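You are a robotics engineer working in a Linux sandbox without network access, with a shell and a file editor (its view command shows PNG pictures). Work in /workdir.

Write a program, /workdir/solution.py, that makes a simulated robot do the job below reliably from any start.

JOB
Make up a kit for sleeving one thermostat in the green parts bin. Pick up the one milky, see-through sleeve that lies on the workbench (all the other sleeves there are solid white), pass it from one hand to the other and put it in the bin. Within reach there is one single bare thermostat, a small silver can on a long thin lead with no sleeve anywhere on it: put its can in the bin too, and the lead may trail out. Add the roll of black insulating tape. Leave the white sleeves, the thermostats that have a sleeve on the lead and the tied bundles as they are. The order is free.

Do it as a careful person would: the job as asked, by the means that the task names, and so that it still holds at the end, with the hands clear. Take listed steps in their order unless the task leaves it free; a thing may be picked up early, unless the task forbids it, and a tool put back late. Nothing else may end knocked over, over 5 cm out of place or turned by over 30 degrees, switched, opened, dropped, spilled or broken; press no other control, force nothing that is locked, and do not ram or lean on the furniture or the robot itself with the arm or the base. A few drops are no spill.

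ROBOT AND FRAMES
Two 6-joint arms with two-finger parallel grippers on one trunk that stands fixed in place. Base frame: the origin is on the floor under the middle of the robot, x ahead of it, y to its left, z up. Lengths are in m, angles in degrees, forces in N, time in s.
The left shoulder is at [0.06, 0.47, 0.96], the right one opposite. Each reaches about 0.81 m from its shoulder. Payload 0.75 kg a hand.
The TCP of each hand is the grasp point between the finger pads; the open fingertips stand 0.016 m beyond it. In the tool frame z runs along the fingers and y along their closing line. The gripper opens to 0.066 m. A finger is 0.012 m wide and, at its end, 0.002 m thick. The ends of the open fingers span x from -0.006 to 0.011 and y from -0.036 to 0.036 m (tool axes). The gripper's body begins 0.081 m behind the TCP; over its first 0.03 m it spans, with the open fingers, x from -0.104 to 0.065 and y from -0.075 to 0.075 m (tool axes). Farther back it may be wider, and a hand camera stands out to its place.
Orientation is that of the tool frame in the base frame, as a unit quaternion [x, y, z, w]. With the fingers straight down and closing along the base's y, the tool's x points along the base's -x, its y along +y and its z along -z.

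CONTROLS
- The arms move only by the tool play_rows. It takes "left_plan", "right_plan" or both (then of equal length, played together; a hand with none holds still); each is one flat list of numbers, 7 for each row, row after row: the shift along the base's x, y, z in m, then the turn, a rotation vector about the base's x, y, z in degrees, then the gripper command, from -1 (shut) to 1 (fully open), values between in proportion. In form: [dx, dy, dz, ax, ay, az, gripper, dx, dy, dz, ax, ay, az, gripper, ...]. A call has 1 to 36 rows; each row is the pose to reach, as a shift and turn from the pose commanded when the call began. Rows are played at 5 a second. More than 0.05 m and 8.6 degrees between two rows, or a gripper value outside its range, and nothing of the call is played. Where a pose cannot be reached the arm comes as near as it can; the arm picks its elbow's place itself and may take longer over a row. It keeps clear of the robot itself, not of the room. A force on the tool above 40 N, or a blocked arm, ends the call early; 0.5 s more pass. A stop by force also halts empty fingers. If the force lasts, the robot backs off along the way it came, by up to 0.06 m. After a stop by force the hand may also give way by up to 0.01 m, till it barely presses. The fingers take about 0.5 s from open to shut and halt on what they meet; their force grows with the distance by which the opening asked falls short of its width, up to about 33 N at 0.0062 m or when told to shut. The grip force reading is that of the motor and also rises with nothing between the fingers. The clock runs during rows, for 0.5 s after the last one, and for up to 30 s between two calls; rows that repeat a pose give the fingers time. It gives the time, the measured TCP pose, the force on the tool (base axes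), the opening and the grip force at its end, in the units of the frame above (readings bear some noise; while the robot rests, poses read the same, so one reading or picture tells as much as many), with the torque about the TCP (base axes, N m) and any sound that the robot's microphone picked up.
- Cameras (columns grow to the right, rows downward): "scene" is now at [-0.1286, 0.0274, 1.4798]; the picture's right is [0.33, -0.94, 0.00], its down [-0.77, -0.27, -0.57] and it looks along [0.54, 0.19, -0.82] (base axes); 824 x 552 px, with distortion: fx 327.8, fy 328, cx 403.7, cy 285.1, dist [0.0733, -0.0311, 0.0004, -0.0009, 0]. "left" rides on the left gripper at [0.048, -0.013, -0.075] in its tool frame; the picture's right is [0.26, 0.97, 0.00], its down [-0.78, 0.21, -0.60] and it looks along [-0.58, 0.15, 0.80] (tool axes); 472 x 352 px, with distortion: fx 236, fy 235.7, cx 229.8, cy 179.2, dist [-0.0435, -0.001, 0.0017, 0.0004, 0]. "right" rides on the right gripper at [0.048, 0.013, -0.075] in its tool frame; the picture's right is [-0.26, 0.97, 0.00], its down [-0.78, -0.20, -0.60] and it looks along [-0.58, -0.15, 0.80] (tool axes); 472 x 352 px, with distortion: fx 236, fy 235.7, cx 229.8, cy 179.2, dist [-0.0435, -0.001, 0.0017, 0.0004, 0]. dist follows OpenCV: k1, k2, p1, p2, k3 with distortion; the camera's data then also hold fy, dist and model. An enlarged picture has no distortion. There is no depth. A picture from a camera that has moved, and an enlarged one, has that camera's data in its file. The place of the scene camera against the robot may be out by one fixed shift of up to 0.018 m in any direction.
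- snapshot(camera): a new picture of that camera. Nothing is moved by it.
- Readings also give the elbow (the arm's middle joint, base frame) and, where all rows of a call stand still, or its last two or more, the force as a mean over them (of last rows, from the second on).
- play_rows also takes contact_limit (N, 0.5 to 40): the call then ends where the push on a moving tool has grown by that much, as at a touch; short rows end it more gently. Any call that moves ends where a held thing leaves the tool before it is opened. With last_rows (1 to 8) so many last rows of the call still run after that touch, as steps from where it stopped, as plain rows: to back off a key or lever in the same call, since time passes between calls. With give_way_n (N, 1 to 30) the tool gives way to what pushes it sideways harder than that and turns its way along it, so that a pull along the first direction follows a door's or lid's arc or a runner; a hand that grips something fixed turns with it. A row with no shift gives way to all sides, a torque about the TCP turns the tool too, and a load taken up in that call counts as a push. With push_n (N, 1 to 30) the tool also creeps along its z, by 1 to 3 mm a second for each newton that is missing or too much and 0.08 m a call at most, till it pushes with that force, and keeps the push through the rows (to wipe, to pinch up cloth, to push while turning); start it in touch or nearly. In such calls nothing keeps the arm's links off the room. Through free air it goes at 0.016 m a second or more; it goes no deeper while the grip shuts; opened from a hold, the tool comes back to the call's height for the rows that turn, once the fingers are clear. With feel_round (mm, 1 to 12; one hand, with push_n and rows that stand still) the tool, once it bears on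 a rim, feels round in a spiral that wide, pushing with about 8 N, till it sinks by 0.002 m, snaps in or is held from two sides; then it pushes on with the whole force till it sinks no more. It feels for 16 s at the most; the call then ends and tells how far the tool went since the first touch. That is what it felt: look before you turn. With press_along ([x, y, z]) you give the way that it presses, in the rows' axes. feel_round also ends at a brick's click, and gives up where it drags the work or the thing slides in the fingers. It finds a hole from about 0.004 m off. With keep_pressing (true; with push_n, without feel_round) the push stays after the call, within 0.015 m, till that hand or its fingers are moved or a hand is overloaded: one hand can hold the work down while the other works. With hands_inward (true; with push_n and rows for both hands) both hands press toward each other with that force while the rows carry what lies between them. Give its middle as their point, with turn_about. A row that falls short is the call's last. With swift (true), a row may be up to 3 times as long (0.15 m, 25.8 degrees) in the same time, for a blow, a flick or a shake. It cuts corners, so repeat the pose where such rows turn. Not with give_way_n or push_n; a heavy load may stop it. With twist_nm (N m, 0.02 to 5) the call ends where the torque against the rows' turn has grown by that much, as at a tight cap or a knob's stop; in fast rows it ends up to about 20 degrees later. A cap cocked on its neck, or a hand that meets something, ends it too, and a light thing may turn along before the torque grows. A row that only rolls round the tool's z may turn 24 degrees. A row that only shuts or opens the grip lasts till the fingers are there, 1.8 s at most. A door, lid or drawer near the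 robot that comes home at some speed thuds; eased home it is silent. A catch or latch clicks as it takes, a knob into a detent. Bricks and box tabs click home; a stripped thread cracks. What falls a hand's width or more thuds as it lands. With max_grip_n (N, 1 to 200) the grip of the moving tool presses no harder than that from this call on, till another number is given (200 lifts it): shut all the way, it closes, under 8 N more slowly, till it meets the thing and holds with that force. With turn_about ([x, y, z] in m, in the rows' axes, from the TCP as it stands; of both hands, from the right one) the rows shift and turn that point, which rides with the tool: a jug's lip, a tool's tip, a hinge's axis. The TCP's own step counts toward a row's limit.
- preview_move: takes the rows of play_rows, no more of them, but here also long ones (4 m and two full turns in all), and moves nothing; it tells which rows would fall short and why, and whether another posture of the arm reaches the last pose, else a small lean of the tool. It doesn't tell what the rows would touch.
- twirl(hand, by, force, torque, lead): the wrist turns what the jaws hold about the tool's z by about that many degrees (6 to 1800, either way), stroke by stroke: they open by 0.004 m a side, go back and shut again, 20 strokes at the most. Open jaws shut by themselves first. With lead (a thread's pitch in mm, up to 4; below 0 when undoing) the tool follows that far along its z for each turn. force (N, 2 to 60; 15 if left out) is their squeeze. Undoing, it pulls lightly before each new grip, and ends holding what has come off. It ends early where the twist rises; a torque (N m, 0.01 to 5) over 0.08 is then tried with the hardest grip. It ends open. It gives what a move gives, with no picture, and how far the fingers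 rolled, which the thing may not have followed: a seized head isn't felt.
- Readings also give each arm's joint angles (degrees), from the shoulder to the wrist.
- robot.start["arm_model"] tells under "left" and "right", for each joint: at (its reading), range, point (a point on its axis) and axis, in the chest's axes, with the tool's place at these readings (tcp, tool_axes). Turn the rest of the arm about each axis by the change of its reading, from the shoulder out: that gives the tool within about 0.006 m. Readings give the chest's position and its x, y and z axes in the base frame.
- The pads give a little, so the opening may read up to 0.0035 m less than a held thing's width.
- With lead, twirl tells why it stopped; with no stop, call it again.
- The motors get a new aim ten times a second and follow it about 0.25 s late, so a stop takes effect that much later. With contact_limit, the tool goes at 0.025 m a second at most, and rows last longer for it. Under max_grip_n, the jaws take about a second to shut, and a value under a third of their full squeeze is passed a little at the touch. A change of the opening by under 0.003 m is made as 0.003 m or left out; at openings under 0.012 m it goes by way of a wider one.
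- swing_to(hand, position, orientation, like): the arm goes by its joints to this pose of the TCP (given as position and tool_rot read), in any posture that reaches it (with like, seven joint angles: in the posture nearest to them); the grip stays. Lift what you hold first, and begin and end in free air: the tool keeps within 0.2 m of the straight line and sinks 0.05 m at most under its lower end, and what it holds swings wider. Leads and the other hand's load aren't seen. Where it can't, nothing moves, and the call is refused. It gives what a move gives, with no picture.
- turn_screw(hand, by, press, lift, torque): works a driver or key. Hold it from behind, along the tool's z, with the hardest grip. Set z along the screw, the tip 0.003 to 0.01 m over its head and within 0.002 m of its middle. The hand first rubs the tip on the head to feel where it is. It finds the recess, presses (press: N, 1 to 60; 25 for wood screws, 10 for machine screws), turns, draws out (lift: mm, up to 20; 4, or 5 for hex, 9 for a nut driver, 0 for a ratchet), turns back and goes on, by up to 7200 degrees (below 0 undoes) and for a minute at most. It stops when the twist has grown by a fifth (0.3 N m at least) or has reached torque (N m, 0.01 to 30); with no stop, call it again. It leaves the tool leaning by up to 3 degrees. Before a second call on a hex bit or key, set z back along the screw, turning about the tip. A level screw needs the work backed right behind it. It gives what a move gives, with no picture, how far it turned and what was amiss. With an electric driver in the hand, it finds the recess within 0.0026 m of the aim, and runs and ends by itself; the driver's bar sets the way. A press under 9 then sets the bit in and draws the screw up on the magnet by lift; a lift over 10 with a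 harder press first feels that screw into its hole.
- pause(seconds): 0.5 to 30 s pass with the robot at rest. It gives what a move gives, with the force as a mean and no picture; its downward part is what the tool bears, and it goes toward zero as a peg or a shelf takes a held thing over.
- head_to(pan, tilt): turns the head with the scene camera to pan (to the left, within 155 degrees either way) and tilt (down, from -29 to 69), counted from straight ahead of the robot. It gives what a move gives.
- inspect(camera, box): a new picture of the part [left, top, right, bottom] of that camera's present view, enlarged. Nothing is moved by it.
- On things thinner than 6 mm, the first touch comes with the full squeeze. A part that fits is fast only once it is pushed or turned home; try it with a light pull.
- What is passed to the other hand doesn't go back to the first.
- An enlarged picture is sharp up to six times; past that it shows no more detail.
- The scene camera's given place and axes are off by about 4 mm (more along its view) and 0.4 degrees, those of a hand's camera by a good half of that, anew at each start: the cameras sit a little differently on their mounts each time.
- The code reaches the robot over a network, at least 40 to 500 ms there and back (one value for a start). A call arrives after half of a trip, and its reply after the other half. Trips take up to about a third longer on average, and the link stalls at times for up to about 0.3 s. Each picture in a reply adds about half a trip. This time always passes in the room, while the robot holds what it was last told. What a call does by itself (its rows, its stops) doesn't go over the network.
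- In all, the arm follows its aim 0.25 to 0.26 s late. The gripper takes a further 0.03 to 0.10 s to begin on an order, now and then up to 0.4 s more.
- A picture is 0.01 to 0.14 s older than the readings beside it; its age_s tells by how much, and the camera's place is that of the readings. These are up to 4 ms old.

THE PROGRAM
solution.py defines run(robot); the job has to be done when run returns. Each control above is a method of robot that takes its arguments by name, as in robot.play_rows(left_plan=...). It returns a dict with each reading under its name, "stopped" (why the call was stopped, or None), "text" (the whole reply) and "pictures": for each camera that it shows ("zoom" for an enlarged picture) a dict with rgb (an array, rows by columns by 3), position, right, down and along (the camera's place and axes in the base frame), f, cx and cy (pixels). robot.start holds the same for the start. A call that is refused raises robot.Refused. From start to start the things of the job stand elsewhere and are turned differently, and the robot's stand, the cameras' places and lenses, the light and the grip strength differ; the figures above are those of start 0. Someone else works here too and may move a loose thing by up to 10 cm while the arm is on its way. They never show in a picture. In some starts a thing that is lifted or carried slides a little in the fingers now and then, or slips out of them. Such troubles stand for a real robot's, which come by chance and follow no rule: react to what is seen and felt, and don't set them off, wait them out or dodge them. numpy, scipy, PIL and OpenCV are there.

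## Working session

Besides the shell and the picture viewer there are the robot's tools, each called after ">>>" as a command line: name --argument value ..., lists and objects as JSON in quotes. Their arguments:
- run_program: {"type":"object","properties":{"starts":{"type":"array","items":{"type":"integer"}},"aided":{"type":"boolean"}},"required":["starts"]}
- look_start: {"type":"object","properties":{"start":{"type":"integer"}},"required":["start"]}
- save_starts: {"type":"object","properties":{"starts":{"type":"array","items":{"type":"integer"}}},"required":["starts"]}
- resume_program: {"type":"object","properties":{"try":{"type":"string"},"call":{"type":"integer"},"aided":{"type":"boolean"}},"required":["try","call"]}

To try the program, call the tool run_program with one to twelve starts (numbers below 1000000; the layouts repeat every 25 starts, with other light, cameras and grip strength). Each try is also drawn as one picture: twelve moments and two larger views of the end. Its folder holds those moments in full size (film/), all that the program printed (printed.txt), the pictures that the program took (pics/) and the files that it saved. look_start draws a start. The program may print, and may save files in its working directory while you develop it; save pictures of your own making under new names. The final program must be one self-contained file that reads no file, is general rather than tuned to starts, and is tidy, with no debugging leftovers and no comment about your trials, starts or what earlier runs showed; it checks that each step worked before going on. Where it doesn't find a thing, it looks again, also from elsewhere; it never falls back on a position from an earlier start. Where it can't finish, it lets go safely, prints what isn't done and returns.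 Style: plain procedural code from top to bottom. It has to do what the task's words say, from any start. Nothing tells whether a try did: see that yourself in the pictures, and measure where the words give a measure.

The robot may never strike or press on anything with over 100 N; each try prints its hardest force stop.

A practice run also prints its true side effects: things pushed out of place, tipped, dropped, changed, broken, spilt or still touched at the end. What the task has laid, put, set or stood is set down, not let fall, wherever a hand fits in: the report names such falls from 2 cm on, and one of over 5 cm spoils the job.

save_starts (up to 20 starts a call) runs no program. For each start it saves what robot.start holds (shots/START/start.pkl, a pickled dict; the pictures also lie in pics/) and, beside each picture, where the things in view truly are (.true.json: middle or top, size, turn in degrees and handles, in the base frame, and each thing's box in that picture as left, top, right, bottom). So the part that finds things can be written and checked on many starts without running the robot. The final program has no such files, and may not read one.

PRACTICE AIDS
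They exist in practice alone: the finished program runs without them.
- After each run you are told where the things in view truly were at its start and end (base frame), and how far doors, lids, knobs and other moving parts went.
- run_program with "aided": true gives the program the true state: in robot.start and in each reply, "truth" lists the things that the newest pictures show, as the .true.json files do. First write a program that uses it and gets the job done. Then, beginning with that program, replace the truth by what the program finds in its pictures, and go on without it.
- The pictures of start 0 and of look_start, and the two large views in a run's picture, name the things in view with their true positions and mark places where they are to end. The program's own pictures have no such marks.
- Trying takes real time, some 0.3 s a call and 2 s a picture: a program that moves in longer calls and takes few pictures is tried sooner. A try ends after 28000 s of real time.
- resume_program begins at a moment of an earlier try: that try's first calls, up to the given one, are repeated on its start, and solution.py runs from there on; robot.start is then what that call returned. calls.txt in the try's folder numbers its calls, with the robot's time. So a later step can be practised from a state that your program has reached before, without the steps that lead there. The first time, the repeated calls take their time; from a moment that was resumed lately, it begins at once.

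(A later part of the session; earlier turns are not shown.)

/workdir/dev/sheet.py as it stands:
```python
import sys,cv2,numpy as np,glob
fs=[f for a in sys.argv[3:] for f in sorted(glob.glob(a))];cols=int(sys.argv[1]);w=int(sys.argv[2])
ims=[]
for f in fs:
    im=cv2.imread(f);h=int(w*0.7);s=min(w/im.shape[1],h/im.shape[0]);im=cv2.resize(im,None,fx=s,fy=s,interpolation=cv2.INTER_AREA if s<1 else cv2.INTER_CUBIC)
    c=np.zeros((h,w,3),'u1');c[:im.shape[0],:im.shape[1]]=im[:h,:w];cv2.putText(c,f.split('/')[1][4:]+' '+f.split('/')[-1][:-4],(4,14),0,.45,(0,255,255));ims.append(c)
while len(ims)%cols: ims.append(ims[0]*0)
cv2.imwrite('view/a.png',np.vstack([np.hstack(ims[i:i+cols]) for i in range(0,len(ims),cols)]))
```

```bash
cd /workdir && cat src/g_steps.py
```

```text
# ---------------------------------------------------------------- looking over the bench

def zoom_on(job, point, focal=1700):
    """An enlarged picture of the head camera round a point."""
    overview = job["overview"]
    half = np.array(overview["rgb"].shape[1::-1]) * overview["focal"][0] / focal / 2
    middle = np.clip(project(overview, point), half, overview["rgb"].shape[1::-1] - half)
    box = [int(n) for n in (*(middle - half), *(middle + half))]
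    return as_view(job["robot"].inspect(camera="scene", box=box)["pictures"]["zoom"])


def park(job, hands=("left", "right")):
    """Take the hands up and out to the sides, clear of the work and of the head camera's view."""
    for step in (0.028, *RETRY_STEPS):
        routes = {}
        for hand in hands:
            now = true_pose(hand, job[hand]["error"], job[hand]["joints"])
            if np.linalg.norm(now[0] - PARKED[hand]) > 0.05:
                rises = np.arange(0.04, BENCH + 0.26 - now[0][2], 0.04)
                routes[hand] = [joints_for(job, hand, *raised(job, hand, now, rise)) for rise in rises]
                routes[hand].append(inverse(hand, PARKED[hand], DOWN))
        if not routes or move(job, routes, step):
            return True
    return False


def survey(job, head_poses=HEAD_POSES):
    """Map the bench with the hands out of the way; False if the bin isn't seen from any head pose."""
    trailing = [hand for hand in SIDE if holds(job, hand) and job[hand]["load"]["dangles"]]
    for hand in trailing:
        travel(job, hand, raised(job, hand, job[hand]["rest"], lift_for(job[hand]["load"])))
    park(job, [hand for hand in SIDE if hand not in trailing])
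    for pan, tilt in head_poses:
        if job["head"] != (pan, tilt):
            job["reading"], job["head"] = job["robot"].head_to(pan=pan, tilt=tilt), (pan, tilt)
            job["overview"] = as_view(job["robot"].snapshot(camera="scene")["pictures"]["scene"])
        tiles = [zoom_on(job, np.array([x, y, BENCH])) for x, y in TILE_MIDDLES]
        chart = make_chart(stitch(tiles), job["chart"] and job["chart"]["lift"])
        if chart is not None:
            job["chart"] = chart
            keep_chart(job)  # DEV
            return True
    return False


def bin_stands_at(job, pose):
    """Map the bench anew; True if the bin still has this pose."""
    return survey(job) and np.all(np.abs(change_between(pose, job["chart"]["bin"])) < [0.003] * 3 + [1] * 3)


def look_from(job, hand, offset, angles):
    """The hand's view from a place beside the bin, given with the tool's leans and spin."""
    set_grip(job, hand, FULL_OPENING)
    travel(job, hand, (job["chart"]["bin"][0] + offset, leaning(*np.array(angles, float))))
    return look(job, hand)


def calibrate(job, hand):
    """Find out where a hand truly is; True if two of its pictures fit the map."""
    job[hand].update(error=np.zeros(12), doubt=np.diag(FIRST_DOUBT ** 2))
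    fitted = 0
    for offset, angles in LOOKOUTS[hand]:
        fitted += look_from(job, hand, offset, angles)["matched"]
        if fitted == 2:
            break
    return fitted == 2


def locate(job, finder):
    """What a finder makes of the map, or failing that of other views; None if it finds nothing."""
    found = finder(job["chart"])
    for head_pose in HEAD_POSES[1:] + HEAD_POSES[:1]:
        if found is None and survey(job, [head_pose]):
            found = finder(job["chart"])
    for hand in SIDE:
        if found is None:
            for offset, angles in LOOKOUTS[hand]:
                view = look_from(job, hand, offset, angles)
                found = finder(describe(view, job["chart"]["bin"], [job["chart"]])) if view["matched"] else None
                note("locate", finder.__name__, hand, found is not None)  # DEV
                if found is not None:
                    break
            park(job, [hand])
    return found


def peep(job):
    """The picture of the bin's floor as the right hand sees it from above, from one pose while the bin stays put."""
    for _ in range(3):
        bin_pose = job["chart"]["bin"]
        if job["peep"] is None or np.linalg.norm(job["peep"]["bin"] - bin_pose[0]) > 0.01:
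            job["peep"] = {"bin": bin_pose[0], "pose": plan_peep(job)}
        park(job, ["left"])
        set_grip(job, "right", FULL_OPENING)
        travel(job, "right", job["peep"]["pose"])
        view = look(job, "right")
        if not view["bin_amiss"] or bin_stands_at(job, bin_pose):
            break
    return floor_picture(view, bin_pose)


# ---------------------------------------------------------------- taking, passing and setting down

def let_go(job, hand, opening):
    set_grip(job, hand, opening)
    job[hand]["load"] = None


def climb(job, hand, poses):
    """Go up through those of these poses that lie above the hand, and go on more slowly after a stop."""
    for step in (0.01, *RETRY_STEPS, *RETRY_STEPS):
        above = [pose for pose in poses[:-1] if pose[0][2] > tool_now(job, hand)[0][2] + 0.002]
        if move_to(job, hand, *above, poses[-1], step=step):
            break


def withdraw(job, hand, pose, rise):
    """Draw the open fingers out from under what they have let go, and only then lift them."""
    way_out = [raised(job, hand, backed(pose, WITHDRAWAL), part) for part in np.linspace(0.008, rise, 5)]
    climb(job, hand, [raised(job, hand, pose, 0.006), *way_out])


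def take(job, hand, grasp, opening, points, still_there, pivots=False, tail=None):
    """Go down to a grasp if its thing is still there, grip and lift; True if the hand then holds it.

    Where the hand's picture didn't show the thing but a new map has it at the same place, the map counts.
    For a sleeve or a lead the fingertips are pressed lightly on the bench.
    """
    press = 0.004 if pivots or tail is not None else 0.0
    confirmed = any(np.linalg.norm(grasp[0] - place) < 0.005 for place in job["doubted"])
    park(job, [other for other in SIDE if other != hand])
    set_grip(job, hand, opening)
    for distance in (HOVER, 0.04):
        if not travel(job, hand, backed(grasp, distance)):
            return False
        view = look(job, hand)
        if not confirmed and (view["bin_amiss"] or not still_there(view)):
            job["doubted"].append(grasp[0])
            return False
    if not move_to(job, hand, backed(grasp, 0.02), (grasp[0] - press * UP, grasp[1]), step=0.008, touching=True):
        return False
    gripped = grasp[0] + (tool_now(job, hand)[0] - grasp[0]) * [1, 1, 0 if press else 1], grasp[1]
    keep_raw(job, hand, "at_grasp")  # DEV
    set_grip(job, hand, 0)
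    job[hand].update(load=make_load(points, gripped, pivots, tail), rest=grasp)
    rise = lift_for(job[hand]["load"])
    if not holds(job, hand):
        let_go(job, hand, opening)
    climb(job, hand, [raised(job, hand, grasp, rise)])
    return holds(job, hand)


def come_over_bin(job, hand, pose, bin_stayed):
    """Bring the load to a pose over the bin, looking on the way; True if the bin is where the map has it."""
    seen = bin_stayed
    for station in ((pose[0] + [-0.06, 0, 0.015], pose[1]), pose):
        if not (travel(job, hand, station) and holds(job, hand)):
            return False
        view = look(job, hand)
        seen = (seen or view["matched"]) and not view["bin_amiss"]
    return seen


def release(job, hand, pose, rise):
    """Let go and withdraw; True if the fingers then shut on nothing. What has stayed on them is held again."""
    load, width = job[hand]["load"], opening_of(job, hand)
    if load["pivots"]:
        set_grip(job, hand, 0, LIGHT_GRIP)
    let_go(job, hand, width + RELEASE + 0.002)
    withdraw(job, hand, pose, rise)
    keep_raw(job, hand, "out")  # DEV
    if not load["dangles"] and set_grip(job, hand, 0) > 0.0015:
        job[hand]["load"] = load
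    return not holds(job, hand)


def set_down(job, hand):
    """Put what the hand holds in the bin; True if it was let go there."""
    arm, bin_stayed, lean = job[hand], False, RELEASE_LEAN
    for _ in range(4):
        plan = holds(job, hand) and plan_placing(job, hand, arm["load"], opening_of(job, hand), arm["joints"], lean)
        if not plan:
            break
        rise = BENCH + BIN_HEIGHT + 0.02 - load_points(arm["load"], plan[0])[:, 2].min()
        way_in = [raised(job, hand, plan[0], part) for part in np.linspace(rise, 0, 6)]
        if not come_over_bin(job, hand, way_in[0], bin_stayed):
            bin_stayed = holds(job, hand) and bin_stands_at(job, job["chart"]["bin"])
        elif move_to(job, hand, *way_in, step=0.012, touching=True) and holds(job, hand):
            keep_raw(job, hand, "in_bin")  # DEV
            if release(job, hand, plan[0], rise - 0.02):
                return True
            lean -= 7
        else:
            climb(job, hand, way_in[::-1])
    return False


def lay_down(job, hand):
    """Put what the hand holds down on the bench, at its pose of rest."""
    rest = job[hand]["rest"]
    travel(job, hand, raised(job, hand, rest, 0.05), low=True)
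    if holds(job, hand):
        move_to(job, hand, rest, step=0.008, touching=True)
        let_go(job, hand, opening_of(job, hand) + RELEASE + 0.005)
        withdraw(job, hand, rest, 0.03)


def grip_sleeve(job, goal):
    """Shut the right hand on the offered sleeve, at the depth where the fingers' taper holds it well."""
    depth, spare_depths = 0.0, [-0.009, 0.009]
    for _ in range(4):
        if not (move_to(job, "right", backed(goal, -depth), step=0.01) and holds(job, "left")):
            return False
        keep_raw(job, "right", "pass")  # DEV
        opening = set_grip(job, "right", 0)
        if 0.0015 < opening < 2 * SLEEVE_RADIUS:
            return True
        set_grip(job, "right", PASS_OPENING)
        if 0.0003 < opening <= 0.0015:
            depth -= (0.0025 - opening) / FINGER_TAPER
        elif opening <= 0.0003 and spare_depths:
            depth = spare_depths.pop(0)
        else:
            break
    return False


def pass_over(job):
    """Hand the sleeve from the left to the right; True if the right hand then holds it."""
    poses = plan_pass(job, job["left"]["load"]["points"])
    if poses is None or not (travel(job, "left", poses["left"]) and holds(job, "left")):
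        return False
    look(job, "left")
    sleeve = load_points(job["left"]["load"], tool_now(job, "left"))
    goal = nudged(poses["right"], change_between(poses["left"], tool_now(job, "left")), poses["left"][0])
    set_grip(job, "right", PASS_OPENING)
    if not (travel(job, "right", backed(goal, 0.06)) and holds(job, "left")):
        return False
    look(job, "right")
    if not (move_to(job, "right", backed(goal, 0.02), step=0.01) and grip_sleeve(job, goal)):
        move_to(job, "right", backed(goal, 0.06), step=0.012)
        park(job, ["right"])
        return False
    lowest = np.vstack([sleeve, carried(hand_shape("right", PASS_OPENING), *goal)])[:, 2].min()
    rest = goal[0] + (BENCH + 0.01 - lowest) * UP, goal[1]
    job["right"].update(load=make_load(sleeve, goal, pivots=True), rest=rest)
    let_go(job, "left", PASS_OPENING)
    move_to(job, "left", backed(poses["left"], 0.06), step=0.012)
    job["passed"] |= holds(job, "right")
    park(job, ["left"])
    return holds(job, "right")


def best_taker(job, options, opening, width, points, clutter, height, most_lean):
    """Of several (hand, spots, closing lines), the hand and grasp that serve best for setting down."""
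    plans = []
    for hand, spots, closings in options:
        found = choose_grasp(job, hand, spots, closings, height, opening, clutter, most_lean)
        if found:
            grasp, cost = found
            placing = plan_placing(job, hand, make_load(points, grasp), width, joints_for(job, hand, *grasp))
            if placing:
                plans.append((cost + placing[1], len(plans), hand, grasp))
    return min(plans)[2:] if plans else (None, None)


def fetch_sleeve(job, sleeve):
    """Take the sleeve near one end, pass it over and set it down. Once passed, it is the right hand's."""
    ends = np.array([5, 5, 35, 35])
    closings = np.cross(UP, unit(sleeve[ends + 2] - sleeve[ends - 2])) * np.array([[1], [-1], [1], [-1]])
    clutter = clutter_map(job, sleeve, 0.005)

    def still_there(view):
        evidence, in_sight = line_evidence(view, sleeve)
        goes_on = np.prod(line_evidence(view, beyond_ends(sleeve)), 0).max(1).reshape(2, 5).min(1)
        note("sleeve evidence", in_sight.sum(), evidence[in_sight].mean(), np.mean(evidence[in_sight] < 0.25), goes_on)  # DEV
        return np.sum(evidence[in_sight] < 0.25) <= 0.3 * in_sight.sum() and goes_on.max() < 0.3

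    for hand in ("right", "left") if job["passed"] else ("left",):
        found = choose_grasp(job, hand, sleeve[ends], closings, 0.0, SLEEVE_OPENING, clutter, 52, 30)
        if found is not None:
            return (take(job, hand, found[0], SLEEVE_OPENING, sleeve, still_there, pivots=True)
                    and (hand == "right" or pass_over(job)) and set_down(job, "right"))
    return False


def fetch_tape(job, top):
    """Take the roll by its wall and set it down."""
    outward = np.column_stack([circle(36), np.zeros(36)])
    points = top + np.vstack([TAPE_OUTER * outward[::3], TAPE_OUTER * outward[::3] - TAPE_HEIGHT * UP])
    sight = top - job["chart"]["view"]["place"]
    clutter = clutter_map(job, [top, top - sight * TAPE_HEIGHT / sight[2]], TAPE_OUTER + 0.004)
    spots = top + 0.0215 * outward - 0.006 * UP
    hand, grasp = best_taker(job, [(hand, spots, flip * outward) for hand in SIDE for flip in (1, -1)],
                             TAPE_OPENING, TAPE_OUTER - TAPE_INNER, points, clutter, 0.005, 24)

    def still_there(view):
        seen = find_tape(dict(job["chart"], view=view))
        note("tape seen", None if seen is None else (seen - top) * 1000)  # DEV
        return seen is not None and np.linalg.norm(seen - top) < 0.005

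    return (hand is not None and take(job, hand, grasp, TAPE_OPENING, points, still_there)
            and set_down(job, hand))


def can_shows(view, thermostat, least=0.35):
    """Whether a picture shows the can at the place where it was found."""
    middle, axes = thermostat[:2]
    note("can seen", fit_can(view, middle, axes[:, 0], 0.004)[0])  # DEV
    return fit_can(view, middle, axes[:, 0], 0.004)[0] > least


def fetch_thermostat(job, thermostat):
    """Carry the thermostat by its lead, on which the can hangs down to the bin's floor.

    Where the lead is too far or among others, draw the can to a better place instead.
    """
    middle, axes, size, lead = thermostat
    can = middle + np.array(corners(*np.outer(size, [-0.5, 0.5]))) @ axes.T
    eye = job["chart"]["view"]["place"]
    clutter = clutter_map(job, np.vstack([on_plane(eye, can - eye, BENCH), can]), 0.009, lead)
    line = on_plane(eye, lead - eye, BENCH + LEAD_HEIGHT)
    hang = lead_course(thermostat)[0]
    far_enough = np.linalg.norm(line - middle, axis=1) > hang
    index = np.clip(np.argmax(far_enough), 8, len(line) - 9)
    pinch, closing = line[index], np.cross(UP, unit(line[index + 8] - line[index - 8]))
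    heading = np.cross(closing, UP)
    sweep = np.array(corners(np.arange(-8, 9, 2), np.arange(-14, 15, 2), [0])) * CELL @ [heading, closing, UP]
    free = far_enough[index] and sample(clutter, place_cell(pinch + sweep)).max() == 0
    found = free and choose_grasp(job, "left", pinch[None], closing[None], 0.0, LEAD_OPENING, clutter, 24)
    if found:
        # Once lifted, the lead may come straight or keep its bend.
        middles = np.array([pinch - hang * heading, [*middle[:2], pinch[2]]])
        taken = take(job, "left", found[0], LEAD_OPENING, middles, lambda view: lead_shows(view, line, index),
                     tail=pinch + 0.4 * heading + 0.2 * UP)
        return taken and lifted(job, thermostat) and set_down(job, "left")
    opening, closings = size[1] + 0.02, np.outer([1, -1], axes[:, 1])
    found = choose_grasp(job, "left", np.array([middle] * 2), closings, 0.004, opening, clutter, 52)
    rest = found and plan_drawing(job, found[0], hand_shape("left", opening), thermostat, clutter)
    if rest and take(job, "left", found[0], opening, can, lambda view: can_shows(view, thermostat)):
        job["left"]["rest"] = rest
        lay_down(job, "left")
    return False


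def lead_shows(view, line, index):
    """Whether a hand's picture shows the lead within a few millimetres of where it is to be pinched."""
    part = line[max(index - 30, 0):index + 10:2]
    across = np.cross(UP, unit(part[-1] - part[0]))
    evidence, in_sight = line_evidence(view, part[:, None] + np.outer(np.linspace(-0.005, 0.005, 11), across))
    note("lead evidence", in_sight[:, 5].sum(), (evidence * in_sight).max(1))  # DEV
    return np.sum((evidence * in_sight).max(1) > 0.25) >= 0.7 * in_sight.all(1).sum()


def lifted(job, thermostat):
    """Whether the can has left its place, as the head camera sees it; if not, the hand opens."""
    view = zoom_on(job, thermostat[0])
    if can_shows(dict(view, place=view["place"] + job["chart"]["lift"] * UP), thermostat, least=0.45):
        let_go(job, "left", LEAD_OPENING)
    return holds(job, "left")
```

```bash
cd /workdir && sed -n 232,266p src/d_find.py; grep -n "def solid_parts" -A14 src/*.py; grep -n "def look" -A28 src/e_arm.py; cat dev/devhooks.py; for f in dev/t54.py dev/t55.py dev/t56.py; do echo "--- $f"; cat $f; done; cat dev/load.py; ls runs/043_start105 runs/042_start111
```

```text
def line_evidence(view, points):
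    """How much each point looks like part of a bright line in a hand's picture (0 to 1), and if it is in sight."""
    grey = view["rgb"].mean(2)
    ridge = blur(grey, 1.0) / (cv2.medianBlur(grey.astype(np.uint8), 31) + 5.0) - 1
    pixels = project(view, points)
    return np.clip(sample(ridge, pixels) / 0.6, 0, 1), sample(view["usable"].astype(np.float32), pixels) > 0.99


def floor_picture(view, bin_pose):
    """The bin's floor in a hand's picture, cell by cell, as log colours against its own green; and where it shows."""
    xs, ys = (np.arange(-half, half, CELL) for half in FLOOR_HALF)
    points = np.reshape(corners(xs, ys, [BIN_FLOOR + 0.003]), (len(xs), len(ys), 3))
    pixels = project(view, bin_pose[0] + points @ bin_pose[1].T)
    rgb, usable = sample(blur(view["rgb"], 0.7), pixels), sample(view["usable"].astype(np.float32), pixels) > 0.99
    green = usable & (green_share(rgb) > 0.2)
    colours = np.log(rgb + 15)
    return colours - (np.median(colours[green], 0) if green.any() else 0), usable


def newly_covered(before, after, breadth):
    """The floor's cells that are covered by something new, less green than the floor nearby and so broad.

    The two pictures may lie some millimetres apart, so of several shifts the one that leaves least counts.
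    """
    greenness = np.where(after[1], after[0][..., 1] - after[0][..., ::2].max(2), 0)
    dull = after[1] & (cv2.morphologyEx(greenness, cv2.MORPH_BLACKHAT, disc(51)) > 0.15)
    former, size = (cv2.dilate(before[0], disc(7)), cv2.erode(before[0], disc(7)), before[1]), round(breadth / CELL)
    results = []
    for *shift, _ in corners(range(-6, 7, 3), range(-6, 7, 3), [0]):
        most, least, shows = (np.roll(part, shift, (0, 1)) for part in former)
        changed = np.maximum(after[0] - most, least - after[0]).max(2) > 0.15
        results.append(solid_parts(changed & dull & shows, size, size))
    keep_floor(before, after, min(results, key=np.sum))  # DEV
    return min(results, key=np.sum)
src/b_pics.py:57:def solid_parts(mask, hole, size):
src/b_pics.py-58-    """The parts of a mask that are at least so broad, once its holes up to a given size are filled."""
src/b_pics.py-59-    filled = cv2.morphologyEx(mask.astype(np.uint8), cv2.MORPH_CLOSE, disc(hole))
src/b_pics.py-60-    return cv2.morphologyEx(filled, cv2.MORPH_OPEN, disc(size))
src/b_pics.py-61-
src/b_pics.py-62-
src/b_pics.py-63-def cell_place(cells, height):
src/b_pics.py-64-    """Places in the room of map cells given as (column, row)."""
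src/b_pics.py-65-    flat = MAP_CORNER - np.asarray(cells)[..., ::-1] * CELL
src/b_pics.py-66-    return np.concatenate([flat, np.full(flat.shape[:-1] + (1,), height)], -1)
src/b_pics.py-67-
src/b_pics.py-68-
src/b_pics.py-69-def place_cell(points):
src/b_pics.py-70-    return ((MAP_CORNER - np.asarray(points)[..., :2]) / CELL)[..., ::-1]
src/b_pics.py-71-
109:def look(job, hand):
110-    """Take the hand's picture and correct the hand's place by it. Returns the view, placed on the map."""
111-    arm = job[hand]
112-    given = as_view(job["robot"].snapshot(camera=hand)["pictures"][hand])
113-    read = read_pose(job, hand)
114-    joints = inverse(hand, *read)
115-
116-    def placed():
117-        tool = true_pose(hand, arm["error"], joints)
118-        rotation = tool[1] @ read[1].T
119-        view = dict(given, place=tool[0] + rotation @ (given["place"] - read[0]), axes=rotation @ given["axes"])
120-        return tool, dict(view, usable=clear_of_fingers(view, tool, opening_of(job, hand)))
121-
122-    tool, view = placed()
123-    slope = np.column_stack([change_between(tool, true_pose(hand, arm["error"] + step, joints))
124-                             for step in np.eye(12) * 0.001]) * 1000
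125-    arm["doubt"] = arm["doubt"] + np.diag(DOUBT_PER_LOOK ** 2)
126-    doubt = slope @ arm["doubt"] @ slope.T
127-    change, doubt_left, lines, rim = match_to_map(view, tool[0], job["chart"], doubt)
128-    fits, misfits = lines.sum() + rim.sum(), np.sum(~lines) + np.sum(~rim)
129-    bin_amiss = np.sum(~rim) > 20 + 0.25 * len(rim)
130-    matched = not bin_amiss and (rim.sum() > min(80, 25 + 10 * np.sum(~rim)) or fits > max(60, 0.8 * misfits))
131-    if matched:
132-        gain = arm["doubt"] @ slope.T @ np.linalg.inv(doubt)
133-        arm["error"] = arm["error"] + gain @ change
134-        arm["error"][6:] += change_between(true_pose(hand, arm["error"], joints), nudged(tool, change))
135-        arm["doubt"] = arm["doubt"] - gain @ (doubt - doubt_left) @ gain.T
136-    note("look", hand, matched, change[:3] * 1000, change[3:], np.sqrt(np.diag(doubt_left))[:3] * 1000, f"{lines.sum()}/{len(lines)} {rim.sum()}/{len(rim)}")  # DEV
137-    keep_view(job, hand, placed())  # DEV
import pickle, time
NOTES = open("notes.txt", "w")
VIEWS = []
def note(*items):
    def fmt(x):
        if isinstance(x, np.ndarray): return np.array2string(x, precision=3 if np.abs(x).max() < 1.0 else 1, suppress_small=True, max_line_width=200)
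        if isinstance(x, (float, np.floating)): return "%.4g" % x
        return str(x)
    print(*[fmt(x) for x in items], file=NOTES, flush=True)
def keep_view(job, hand, placed):
    tool, v = placed
    ch = job["chart"]
    im = v["rgb"][..., ::-1].astype("u1").copy(); im[~v["usable"], 0] = 110
    for u in project(v, cell_place(ch["cells"][::3], BENCH + .0015)): cv2.circle(im, tuple(int(n) for n in u.round()), 0, (0, 0, 255))
    P = BIN_HULL[0] @ ch["bin"][1].T + ch["bin"][0]
    for a, b, _, _ in BIN_HULL[1]:
        for u in project(v, np.linspace(P[a], P[b], 30)): cv2.circle(im, tuple(int(n) for n in u.round()), 0, (0, 255, 255))
    VIEWS.append(hand)
    cv2.imwrite("look%02d.jpg" % len(VIEWS), im)
    pickle.dump(dict(v, rgb=cv2.imencode(".png", v["rgb"].astype("u1"))[1], usable=np.packbits(v["usable"]), tool=tool, hand=hand, bin=ch["bin"]), open("view%02d.pkl" % len(VIEWS), "wb"))
    note("   -> look%02d" % len(VIEWS), tool[0])
def peek(job, point, name, focal=1700):
    v = zoom_on(job, np.asarray(point), focal)
    cv2.imwrite(name + ".jpg", v["rgb"][..., ::-1].astype("u1"))
def keep_raw(job, hand, name):
    VIEWS.append(hand)
    cv2.imwrite("look%02d_%s.jpg" % (len(VIEWS), name), job["robot"].snapshot(camera=hand)["pictures"][hand]["rgb"][..., ::-1])

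def keep_floor(before, after, changed):
    VIEWS.append("floor")
    ims = [np.clip(np.exp(p[0]) * [60, 120, 60] * p[1][..., None], 0, 255)[::-1, ::-1, ::-1] for p in (before, after)]
    ims.append(np.dstack([changed[::-1, ::-1] * 255.] * 3))
    cv2.imwrite("look%02d_floor.jpg" % len(VIEWS), np.hstack(ims).astype("u1"))

def keep_chart(job):
    VIEWS.append("chart")
    ch = job["chart"]
    cv2.imwrite("look%02d_chart.jpg" % len(VIEWS), np.clip(top_view(ch["view"], BENCH)[0][200:, 100:750, ::-1], 0, 255).astype("u1"))
    v = ch["view"]
    pickle.dump(dict(v, rgb=cv2.imencode(".png", np.clip(v["rgb"] * 200, 0, 65535).astype("u2") >> 7 << 7)[1], lift=ch["lift"], usable=np.packbits(v["usable"]), errors={h: job[h]["error"] for h in SIDE}), open("chart%02d.pkl" % len(VIEWS), "wb"))
    note("chart -> %02d" % len(VIEWS), ch["bin"][0], turn_vector(ch["bin"][1])[2], ch["lift"])
--- dev/t54.py
exec(open('dev/load.py').read())
note=lambda *a:None
import io,contextlib
SHOW=True
fs=sorted(glob.glob('runs/0[2-3]*/chart*.pkl'))[int(sys.argv[1])::2]
for f in fs:
    ch=load_chart(f)
    if ch is None: continue
    b=io.StringIO()
    with contextlib.redirect_stdout(b): th=find_thermostat(ch)
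    print(f[5:],None if th is None else (th[0][:2].round(3).tolist(),(th[2]*1000).round().astype(int).tolist()),b.getvalue().replace('\n',' ').replace('   fits',''),flush=True)
--- dev/t55.py
import sys
exec(open('dev/t49.py').read().split("if __name__")[0])
for hang in (.105,.115,.125,.135,.145):
    index = np.clip(np.argmax(np.linalg.norm(line - middle, axis=1) > hang), 8, len(line) - 9)
    pinch, closing = line[index], np.cross(UP, unit(line[index + 8] - line[index - 8]))
    heading = np.cross(closing, UP)
    straight, tail = pinch[None] - hang * heading, pinch + 0.4 * heading + 0.2 * UP
    print('hang',hang,pinch,heading)
    for vf in sys.argv[5:]:
        v=load_view(vf); part = line[max(index - 30, 0):index + 10:2]
        across = np.cross(UP, unit(part[-1] - part[0]))
        ev, ins = line_evidence(v, part[:, None] + np.outer(np.linspace(-0.005, 0.005, 11), across)); print('   ',(ev*ins).max(1).round(1))
    f=choose_grasp(job, "left", pinch[None], closing[None], 0.0, LEAD_OPENING, clutter, 24)
    f=choose_grasp(job, "left", pinch[None], closing[None], 0.0, LEAD_OPENING, clutter, 40)
    if f: plan_placing(job,'left',make_load(straight,f[0],False,tail),0.,joints_for(job,'left',*f[0]))
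--- dev/t56.py
exec(open('dev/load.py').read())
import re
note=lambda *a:None
rows=[]
for d in sorted(glob.glob('runs/02[3-6]_start*')+glob.glob('runs/03[2-7]_start*')+glob.glob('runs/04*_start*')):
    if not os.path.exists(d+'/notes.txt'): continue
    L=open(d+'/notes.txt').read().splitlines()
    name=None; last=None; prev=None; chart=None; plan=None; used=None; g=None
    for l in L:
        m=re.match(r'\s+-> look(\d+)',l)
        if m: last=int(m.group(1))
        m=re.match(r'chart -> (\d+)',l)
        if m: chart=m.group(1)
        if l.startswith('====='):
            if name is None: prev=last
            name=l.split()[1]; used=chart; plan=None
        if re.match(r'grasp left \d+ -?\d+ -?\d+ ',l): g=[float(x) for x in l.split()[3:5]]
        if l.startswith('placing left') and name=='bare': plan=np.array(re.search(r'\[(.*)\]',l).group(1).split(),float)
        if l.startswith('area'):
            if name=='bare' and plan is not None and g and l.split()[2]=='True':
                va,vb=[load_view(f'{d}/view{n:02d}.pkl') for n in (prev,last)]
                cov=newly_covered(floor_picture(va,va['bin']),floor_picture(vb,vb['bin']),.011)
                got=np.mean(np.nonzero(cov),1)*CELL-FLOOR_HALF if cov.sum() else np.array([np.nan]*2)
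                ch=load_chart(f'{d}/chart{used}.pkl'); th=find_thermostat(ch)
                if th is not None:
                    middle,axes,size,lead=th; eye=ch['view']['place']; hang=lead_course(th)[0]
                    line = on_plane(eye, lead - eye, BENCH + LEAD_HEIGHT)
                    index = np.clip(np.argmax(np.linalg.norm(line - middle, axis=1) > hang), 8, len(line) - 9)
                    pinch, closing = line[index], np.cross(UP, unit(line[index + 8] - line[index - 8])); heading = np.cross(closing, UP)
                    ahead=np.cross(closing,-UP); up=np.stack([ahead,closing,np.cross(ahead,closing)],-1)
                    ax=turn(ahead*g[1])@turn(closing*g[0])@up; gr=(pinch-ax@[.002,0,TIP],ax)
                    pose=(ch['bin'][0]+ch['bin'][1]@plan[:3]/1000,leaning(*plan[3:]))
                    out=[]
                    for pts in (pinch[None]-hang*heading,np.array([[*middle[:2],pinch[2]]])):
                        out.append(((load_points(make_load(pts,gr,False,pinch),pose).mean(0)-ch['bin'][0])@ch['bin'][1])[:2])
                    c=unit((pinch-middle)[:2]); dev=np.degrees(np.arctan2(heading[0]*c[1]-heading[1]*c[0],c@heading[:2]))
                    print(d[5:],'dev %4.0f'%dev,'tilt',g,'pinch',plan[:2].round(),'straight',(out[0]*1e3).round(),'chord',(out[1]*1e3).round(),'got',(got*1e3).round())
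                    rows.append([dev,out[0][1],out[1][1],got[1],plan[1]/1e3])
            prev=last
r=np.array(rows); r=r[~np.isnan(r[:,3])]
for k in (1,2): print(np.mean(r[:,3]-r[:,k]),np.std(r[:,3]-r[:,k]))
print(np.polyfit(r[:,2]-r[:,1],r[:,3]-r[:,1],1))
import glob,pickle,time,json,sys,os
for f in sorted(glob.glob('/workdir/src/[a-y]_*.py')): exec(compile(open(f).read(),f,'exec'))
np.set_printoptions(precision=3,suppress=True,linewidth=200)
def note(*a): print(*[np.round(x,3) if isinstance(x,(float,np.ndarray,np.floating)) else x for x in a])
def fake_job(f):
    D=pickle.load(open(f,'rb'))
    ch=make_chart(stitch([as_view(p) for p in D['tiles']]))
    off=ch['bin'][0]-D['b']-[.58,-.02,.78]
    job={'chart':ch,'reading':{'left_opening':0.,'right_opening':0.}}
    for h in SIDE: job[h]={'error':np.r_[np.zeros(6),off,np.zeros(3)],'load':np.zeros((0,3))}
    return job
LOGS=['runs/006_start0/log.pkl']+['runs/007_start%d/log.pkl'%n for n in (10,14,11,3)]

def load_view(f):
    v=pickle.load(open(f,'rb')); rgb=cv2.imdecode(v['rgb'],-1)
    v['rgb']=rgb.astype(np.float32)/(200 if rgb.dtype==np.uint16 else 1)
    v['usable']=np.unpackbits(v['usable'])[:rgb.shape[0]*rgb.shape[1]].reshape(rgb.shape[:2])>0
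    return v
def load_chart(f):
    v=load_view(f); return make_chart(dict(v,place=v['place']-v['lift']*UP),v['lift'])
def keep_floor(*a): pass
runs/042_start111:
calls.txt
chart01.pkl
chart07.pkl
chart18.pkl
chart28.pkl
chart34.pkl
chart42.pkl
film
film.png
look01_chart.jpg
look02.jpg
look03.jpg
look04.jpg
look05.jpg
look06.jpg
look07_chart.jpg
look08.jpg
look09.jpg
look10_at_grasp.jpg
look11.jpg
look12.jpg
look13_pass.jpg
look14.jpg
look15.jpg
look16_in_bin.jpg
look17_out.jpg
look18_chart.jpg
look19.jpg
look20_floor.jpg
look21.jpg
look22.jpg
look23_at_grasp.jpg
look24.jpg
look25.jpg
look26_in_bin.jpg
look27_out.jpg
look28_chart.jpg
look29.jpg
look30_floor.jpg
look31.jpg
look32.jpg
look33_at_grasp.jpg
look34_chart.jpg
look35.jpg
look36.jpg
look37_at_grasp.jpg
look38.jpg
look39.jpg
look40_in_bin.jpg
look41_out.jpg
look42_chart.jpg
look43.jpg
look44_floor.jpg
notes.txt
pics
printed.txt
solution.py
view02.pkl
view03.pkl
view04.pkl
view05.pkl
view06.pkl
view08.pkl
view09.pkl
view11.pkl
view12.pkl
view14.pkl
view15.pkl
view19.pkl
view21.pkl
view22.pkl
view24.pkl
view25.pkl
view29.pkl
view31.pkl
view32.pkl
view35.pkl
view36.pkl
view38.pkl
view39.pkl
view43.pkl

runs/043_start105:
calls.txt
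film
film.png
pics
printed.txt
solution.py
```

```bash
cd /workdir && cat runs/043_start105/pics/169_right.json | head -40; python3 - <<'E'
import cv2,numpy as np
ims=[cv2.resize(cv2.imread(f'runs/043_start105/pics/{n}_right.png')[0:220,80:340],None,fx=2.4,fy=2.4,interpolation=cv2.INTER_CUBIC) for n in ('121','169')]
cv2.imwrite('view/a.png',np.hstack(ims))
E
grep -n "def as_view" -A14 src/*.py; grep -n "def match_to_map" -A50 src/c_match.py
```

```text
{"position": [0.5593, -0.0512, 1.0642], "right": [0.6719, -0.7389, -0.0512], "down": [-0.721, -0.6682, 0.1834], "along": [-0.1697, -0.0862, -0.9817], "f": 236.0, "cx": 229.8, "cy": 179.2, "fy": 235.7, "dist": [-0.0435, -0.001, 0.0017, 0.0004, 0], "model": "radial", "age_s": 0.091}src/b_pics.py:4:def as_view(picture):
src/b_pics.py-5-    """A picture with its camera's data in the form that is used here."""
src/b_pics.py-6-    axes = np.column_stack([picture["right"], picture["down"], picture["along"]])
src/b_pics.py-7-    return {"rgb": np.asarray(picture["rgb"], np.float32),
src/b_pics.py-8-            "place": np.array(picture["position"], float),
src/b_pics.py-9-            "axes": Rotation.from_matrix(axes).as_matrix(),
src/b_pics.py-10-            "focal": np.array([picture["f"], picture.get("fy", picture["f"])], float),
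src/b_pics.py-11-            "centre": np.array([picture["cx"], picture["cy"]], float),
src/b_pics.py-12-            "dist": np.array(picture.get("dist", np.zeros(5)), float)}
src/b_pics.py-13-
src/b_pics.py-14-
src/b_pics.py-15-def project(view, points):
src/b_pics.py-16-    """Pixels of points; those far outside the field of view get -1000."""
src/b_pics.py-17-    local = (np.asarray(points) - view["place"]) @ view["axes"]
src/b_pics.py-18-    depth = np.maximum(local[..., 2], 1e-4)
34:def match_to_map(view, pivot, chart, doubt):
35-    """Find the change of the camera's pose that lays its picture on the map.
36-
37-    The change is a shift and a turn about the pivot, and doubt is its covariance. Returns the
38-    change, the doubt that is left, and which points of the lines and of the bin's outline fit.
39-    Points of the outline that lie within the bin come from what covers it, and are left out.
40-    """
41-    height = BENCH + 0.0015
42-    cells, normals = flat_lines(*relief(view))
43-    pick = slice(None, None, max(1, len(cells) // 400))
44-    cells, normals = cells[pick], normals[pick]
45-    points = cell_place(cells, height)
46-    line_rays = unit(points - view["place"]) @ view["axes"]
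47-    reach = np.linalg.norm(points - view["place"], axis=1)
48-    slack = 0.5 + 1.5 * reach ** 2 / (view["place"][2] - height) / view["focal"][0] / CELL
49-    rim_rays = bin_outline_rays(view)
50-    pose = view["place"], view["axes"]
51-    root = np.linalg.cholesky(doubt)
52-
53-    def line_cells(guess):
54-        place, axes = nudged(pose, root @ guess, pivot)
55-        return place_cell(on_plane(place, line_rays @ axes.T, height))
56-
57-    def rim_misses(guess):
58-        place, axes = nudged(pose, root @ guess, pivot)
59-        return outline_miss(place, rim_rays @ axes.T, chart["bin"]) * view["focal"][0] / 1.5
60-
61-    def pair(guess):
62-        found = line_cells(guess)
63-        nearest = chart["tree"].query(np.column_stack([found, heading_code(normals)]))[1]
64-        return nearest, np.linalg.norm(found - chart["cells"][nearest], axis=1)
65-
66-    def misses(guess, nearest, paired):
67-        across = np.sum((line_cells(guess) - chart["cells"][nearest]) * chart["normals"][nearest], 1)
68-        return np.concatenate([(across / slack)[paired], rim_misses(guess)])
69-
70-    def refine(guess):
71-        for gate in (10, 6, 3, 2):
72-            nearest, gap = pair(guess)
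73-            paired = gap < gate * slack
74-            for _ in range(2):
75-                miss = misses(guess, nearest, paired)
76-                slope = np.column_stack([misses(guess + step, nearest, paired) - miss
77-                                         for step in np.eye(6) * 0.01]) * 100
78-                weight = 0.1 / (1 + (3 * miss / gate) ** 2) ** 2
79-                left = np.linalg.inv(slope.T @ (slope * weight[:, None]) + np.eye(6))
80-                guess = guess - left @ (slope.T @ (weight * miss) + guess)
81-        lines, rim = pair(guess)[1] / slack, rim_misses(guess)
82-        merit = np.exp(-np.concatenate([lines, rim]) ** 2 / 4).sum() - 3 * guess @ guess
83-        return merit, root @ guess, root @ left @ root.T, lines < 2, rim[rim > -2] < 2
84-
```

View /workdir/view/a.png

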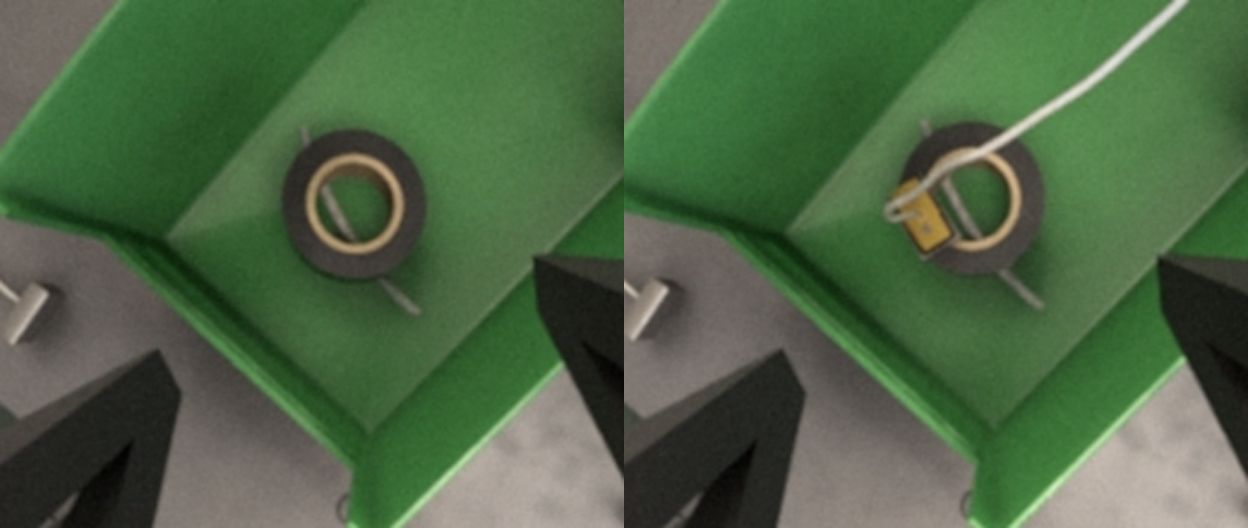

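```bash
cd /workdir && ls runs/043_start103/pics | tr '\n' ' '; ls runs/043_start103/film; sed -n 45,85p runs/043_start103/calls.txt; python3 dev/sheet.py 3 500 runs/043_start103/pics/0[5-9]*_right.png runs/043_start103/pics/1[0-2]*_right.png
```

```text
000_left.json 000_left.png 000_right.json 000_right.png 000_scene.json 000_scene.png 004_scene.json 004_scene.png 005_zoom.json 005_zoom.png 006_zoom.json 006_zoom.png 007_zoom.json 007_zoom.png 008_zoom.json 008_zoom.png 012_left.json 012_left.png 016_left.json 016_left.png 022_right.json 022_right.png 026_right.json 026_right.png 031_right.json 031_right.png 034_zoom.json 034_zoom.png 035_zoom.json 035_zoom.png 036_zoom.json 036_zoom.png 037_zoom.json 037_zoom.png 041_left.json 041_left.png 043_left.json 043_left.png 050_left.json 050_left.png 055_right.json 055_right.png 067_right.json 067_right.png 069_right.json 069_right.png 080_zoom.json 080_zoom.png 081_zoom.json 081_zoom.png 082_zoom.json 082_zoom.png 083_zoom.json 083_zoom.png 087_right.json 087_right.png 092_left.json 092_left.png 095_left.json 095_left.png 101_left.json 101_left.png 103_left.json 103_left.png 111_zoom.json 111_zoom.png 112_zoom.json 112_zoom.png 113_zoom.json 113_zoom.png 114_zoom.json 114_zoom.png 118_right.json 118_right.png 123_left.json 123_left.png 125_left.json 125_left.png 136_zoom.json 136_zoom.png 137_zoom.json 137_zoom.png 138_zoom.json 138_zoom.png 139_zoom.json 139_zoom.png 143_left.json 143_left.png 145_left.json 145_left.png 149_zoom.json 149_zoom.png 152_left.json 152_left.png 154_left.json 154_left.png 160_zoom.json 160_zoom.png 161_zoom.json 161_zoom.png 162_zoom.json 162_zoom.png 163_zoom.json 163_zoom.png 166_right.json 166_right.png 00_0s.png
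01_16s.png
02_35s.png
03_61s.png
04_92s.png
05_116s.png
06_140s.png
07_169s.png
08_217s.png
09_259s.png
10_309s.png
11_371s.png
45 110.5 s play_rows
46 111.9 s play_rows
47 113.4 s play_rows
48 116.0 s play_rows
49 122.9 s play_rows
50 132.7 s play_rows
51 132.8 s snapshot
52 135.6 s play_rows
53 135.8 s snapshot
54 139.8 s play_rows
55 141.1 s play_rows
56 142.5 s play_rows
57 146.6 s play_rows
58 148.0 s play_rows
59 150.4 s play_rows
60 157.0 s play_rows
61 157.2 s inspect
62 157.4 s inspect
63 157.7 s inspect
64 157.9 s inspect
65 161.1 s play_rows
66 168.6 s play_rows
67 168.7 s snapshot
68 187.5 s play_rows
69 188.9 s play_rows
70 196.2 s play_rows
71 196.4 s snapshot
72 198.9 s play_rows
73 199.0 s snapshot
74 202.3 s play_rows
75 203.8 s play_rows
76 206.6 s play_rows
77 216.9 s play_rows
78 217.1 s snapshot
79 219.6 s play_rows
80 219.8 s snapshot
81 224.8 s play_rows
82 226.3 s play_rows
83 231.2 s play_rows
84 232.6 s play_rows
85 234.1 s play_rows
```

View /workdir/view/a.png

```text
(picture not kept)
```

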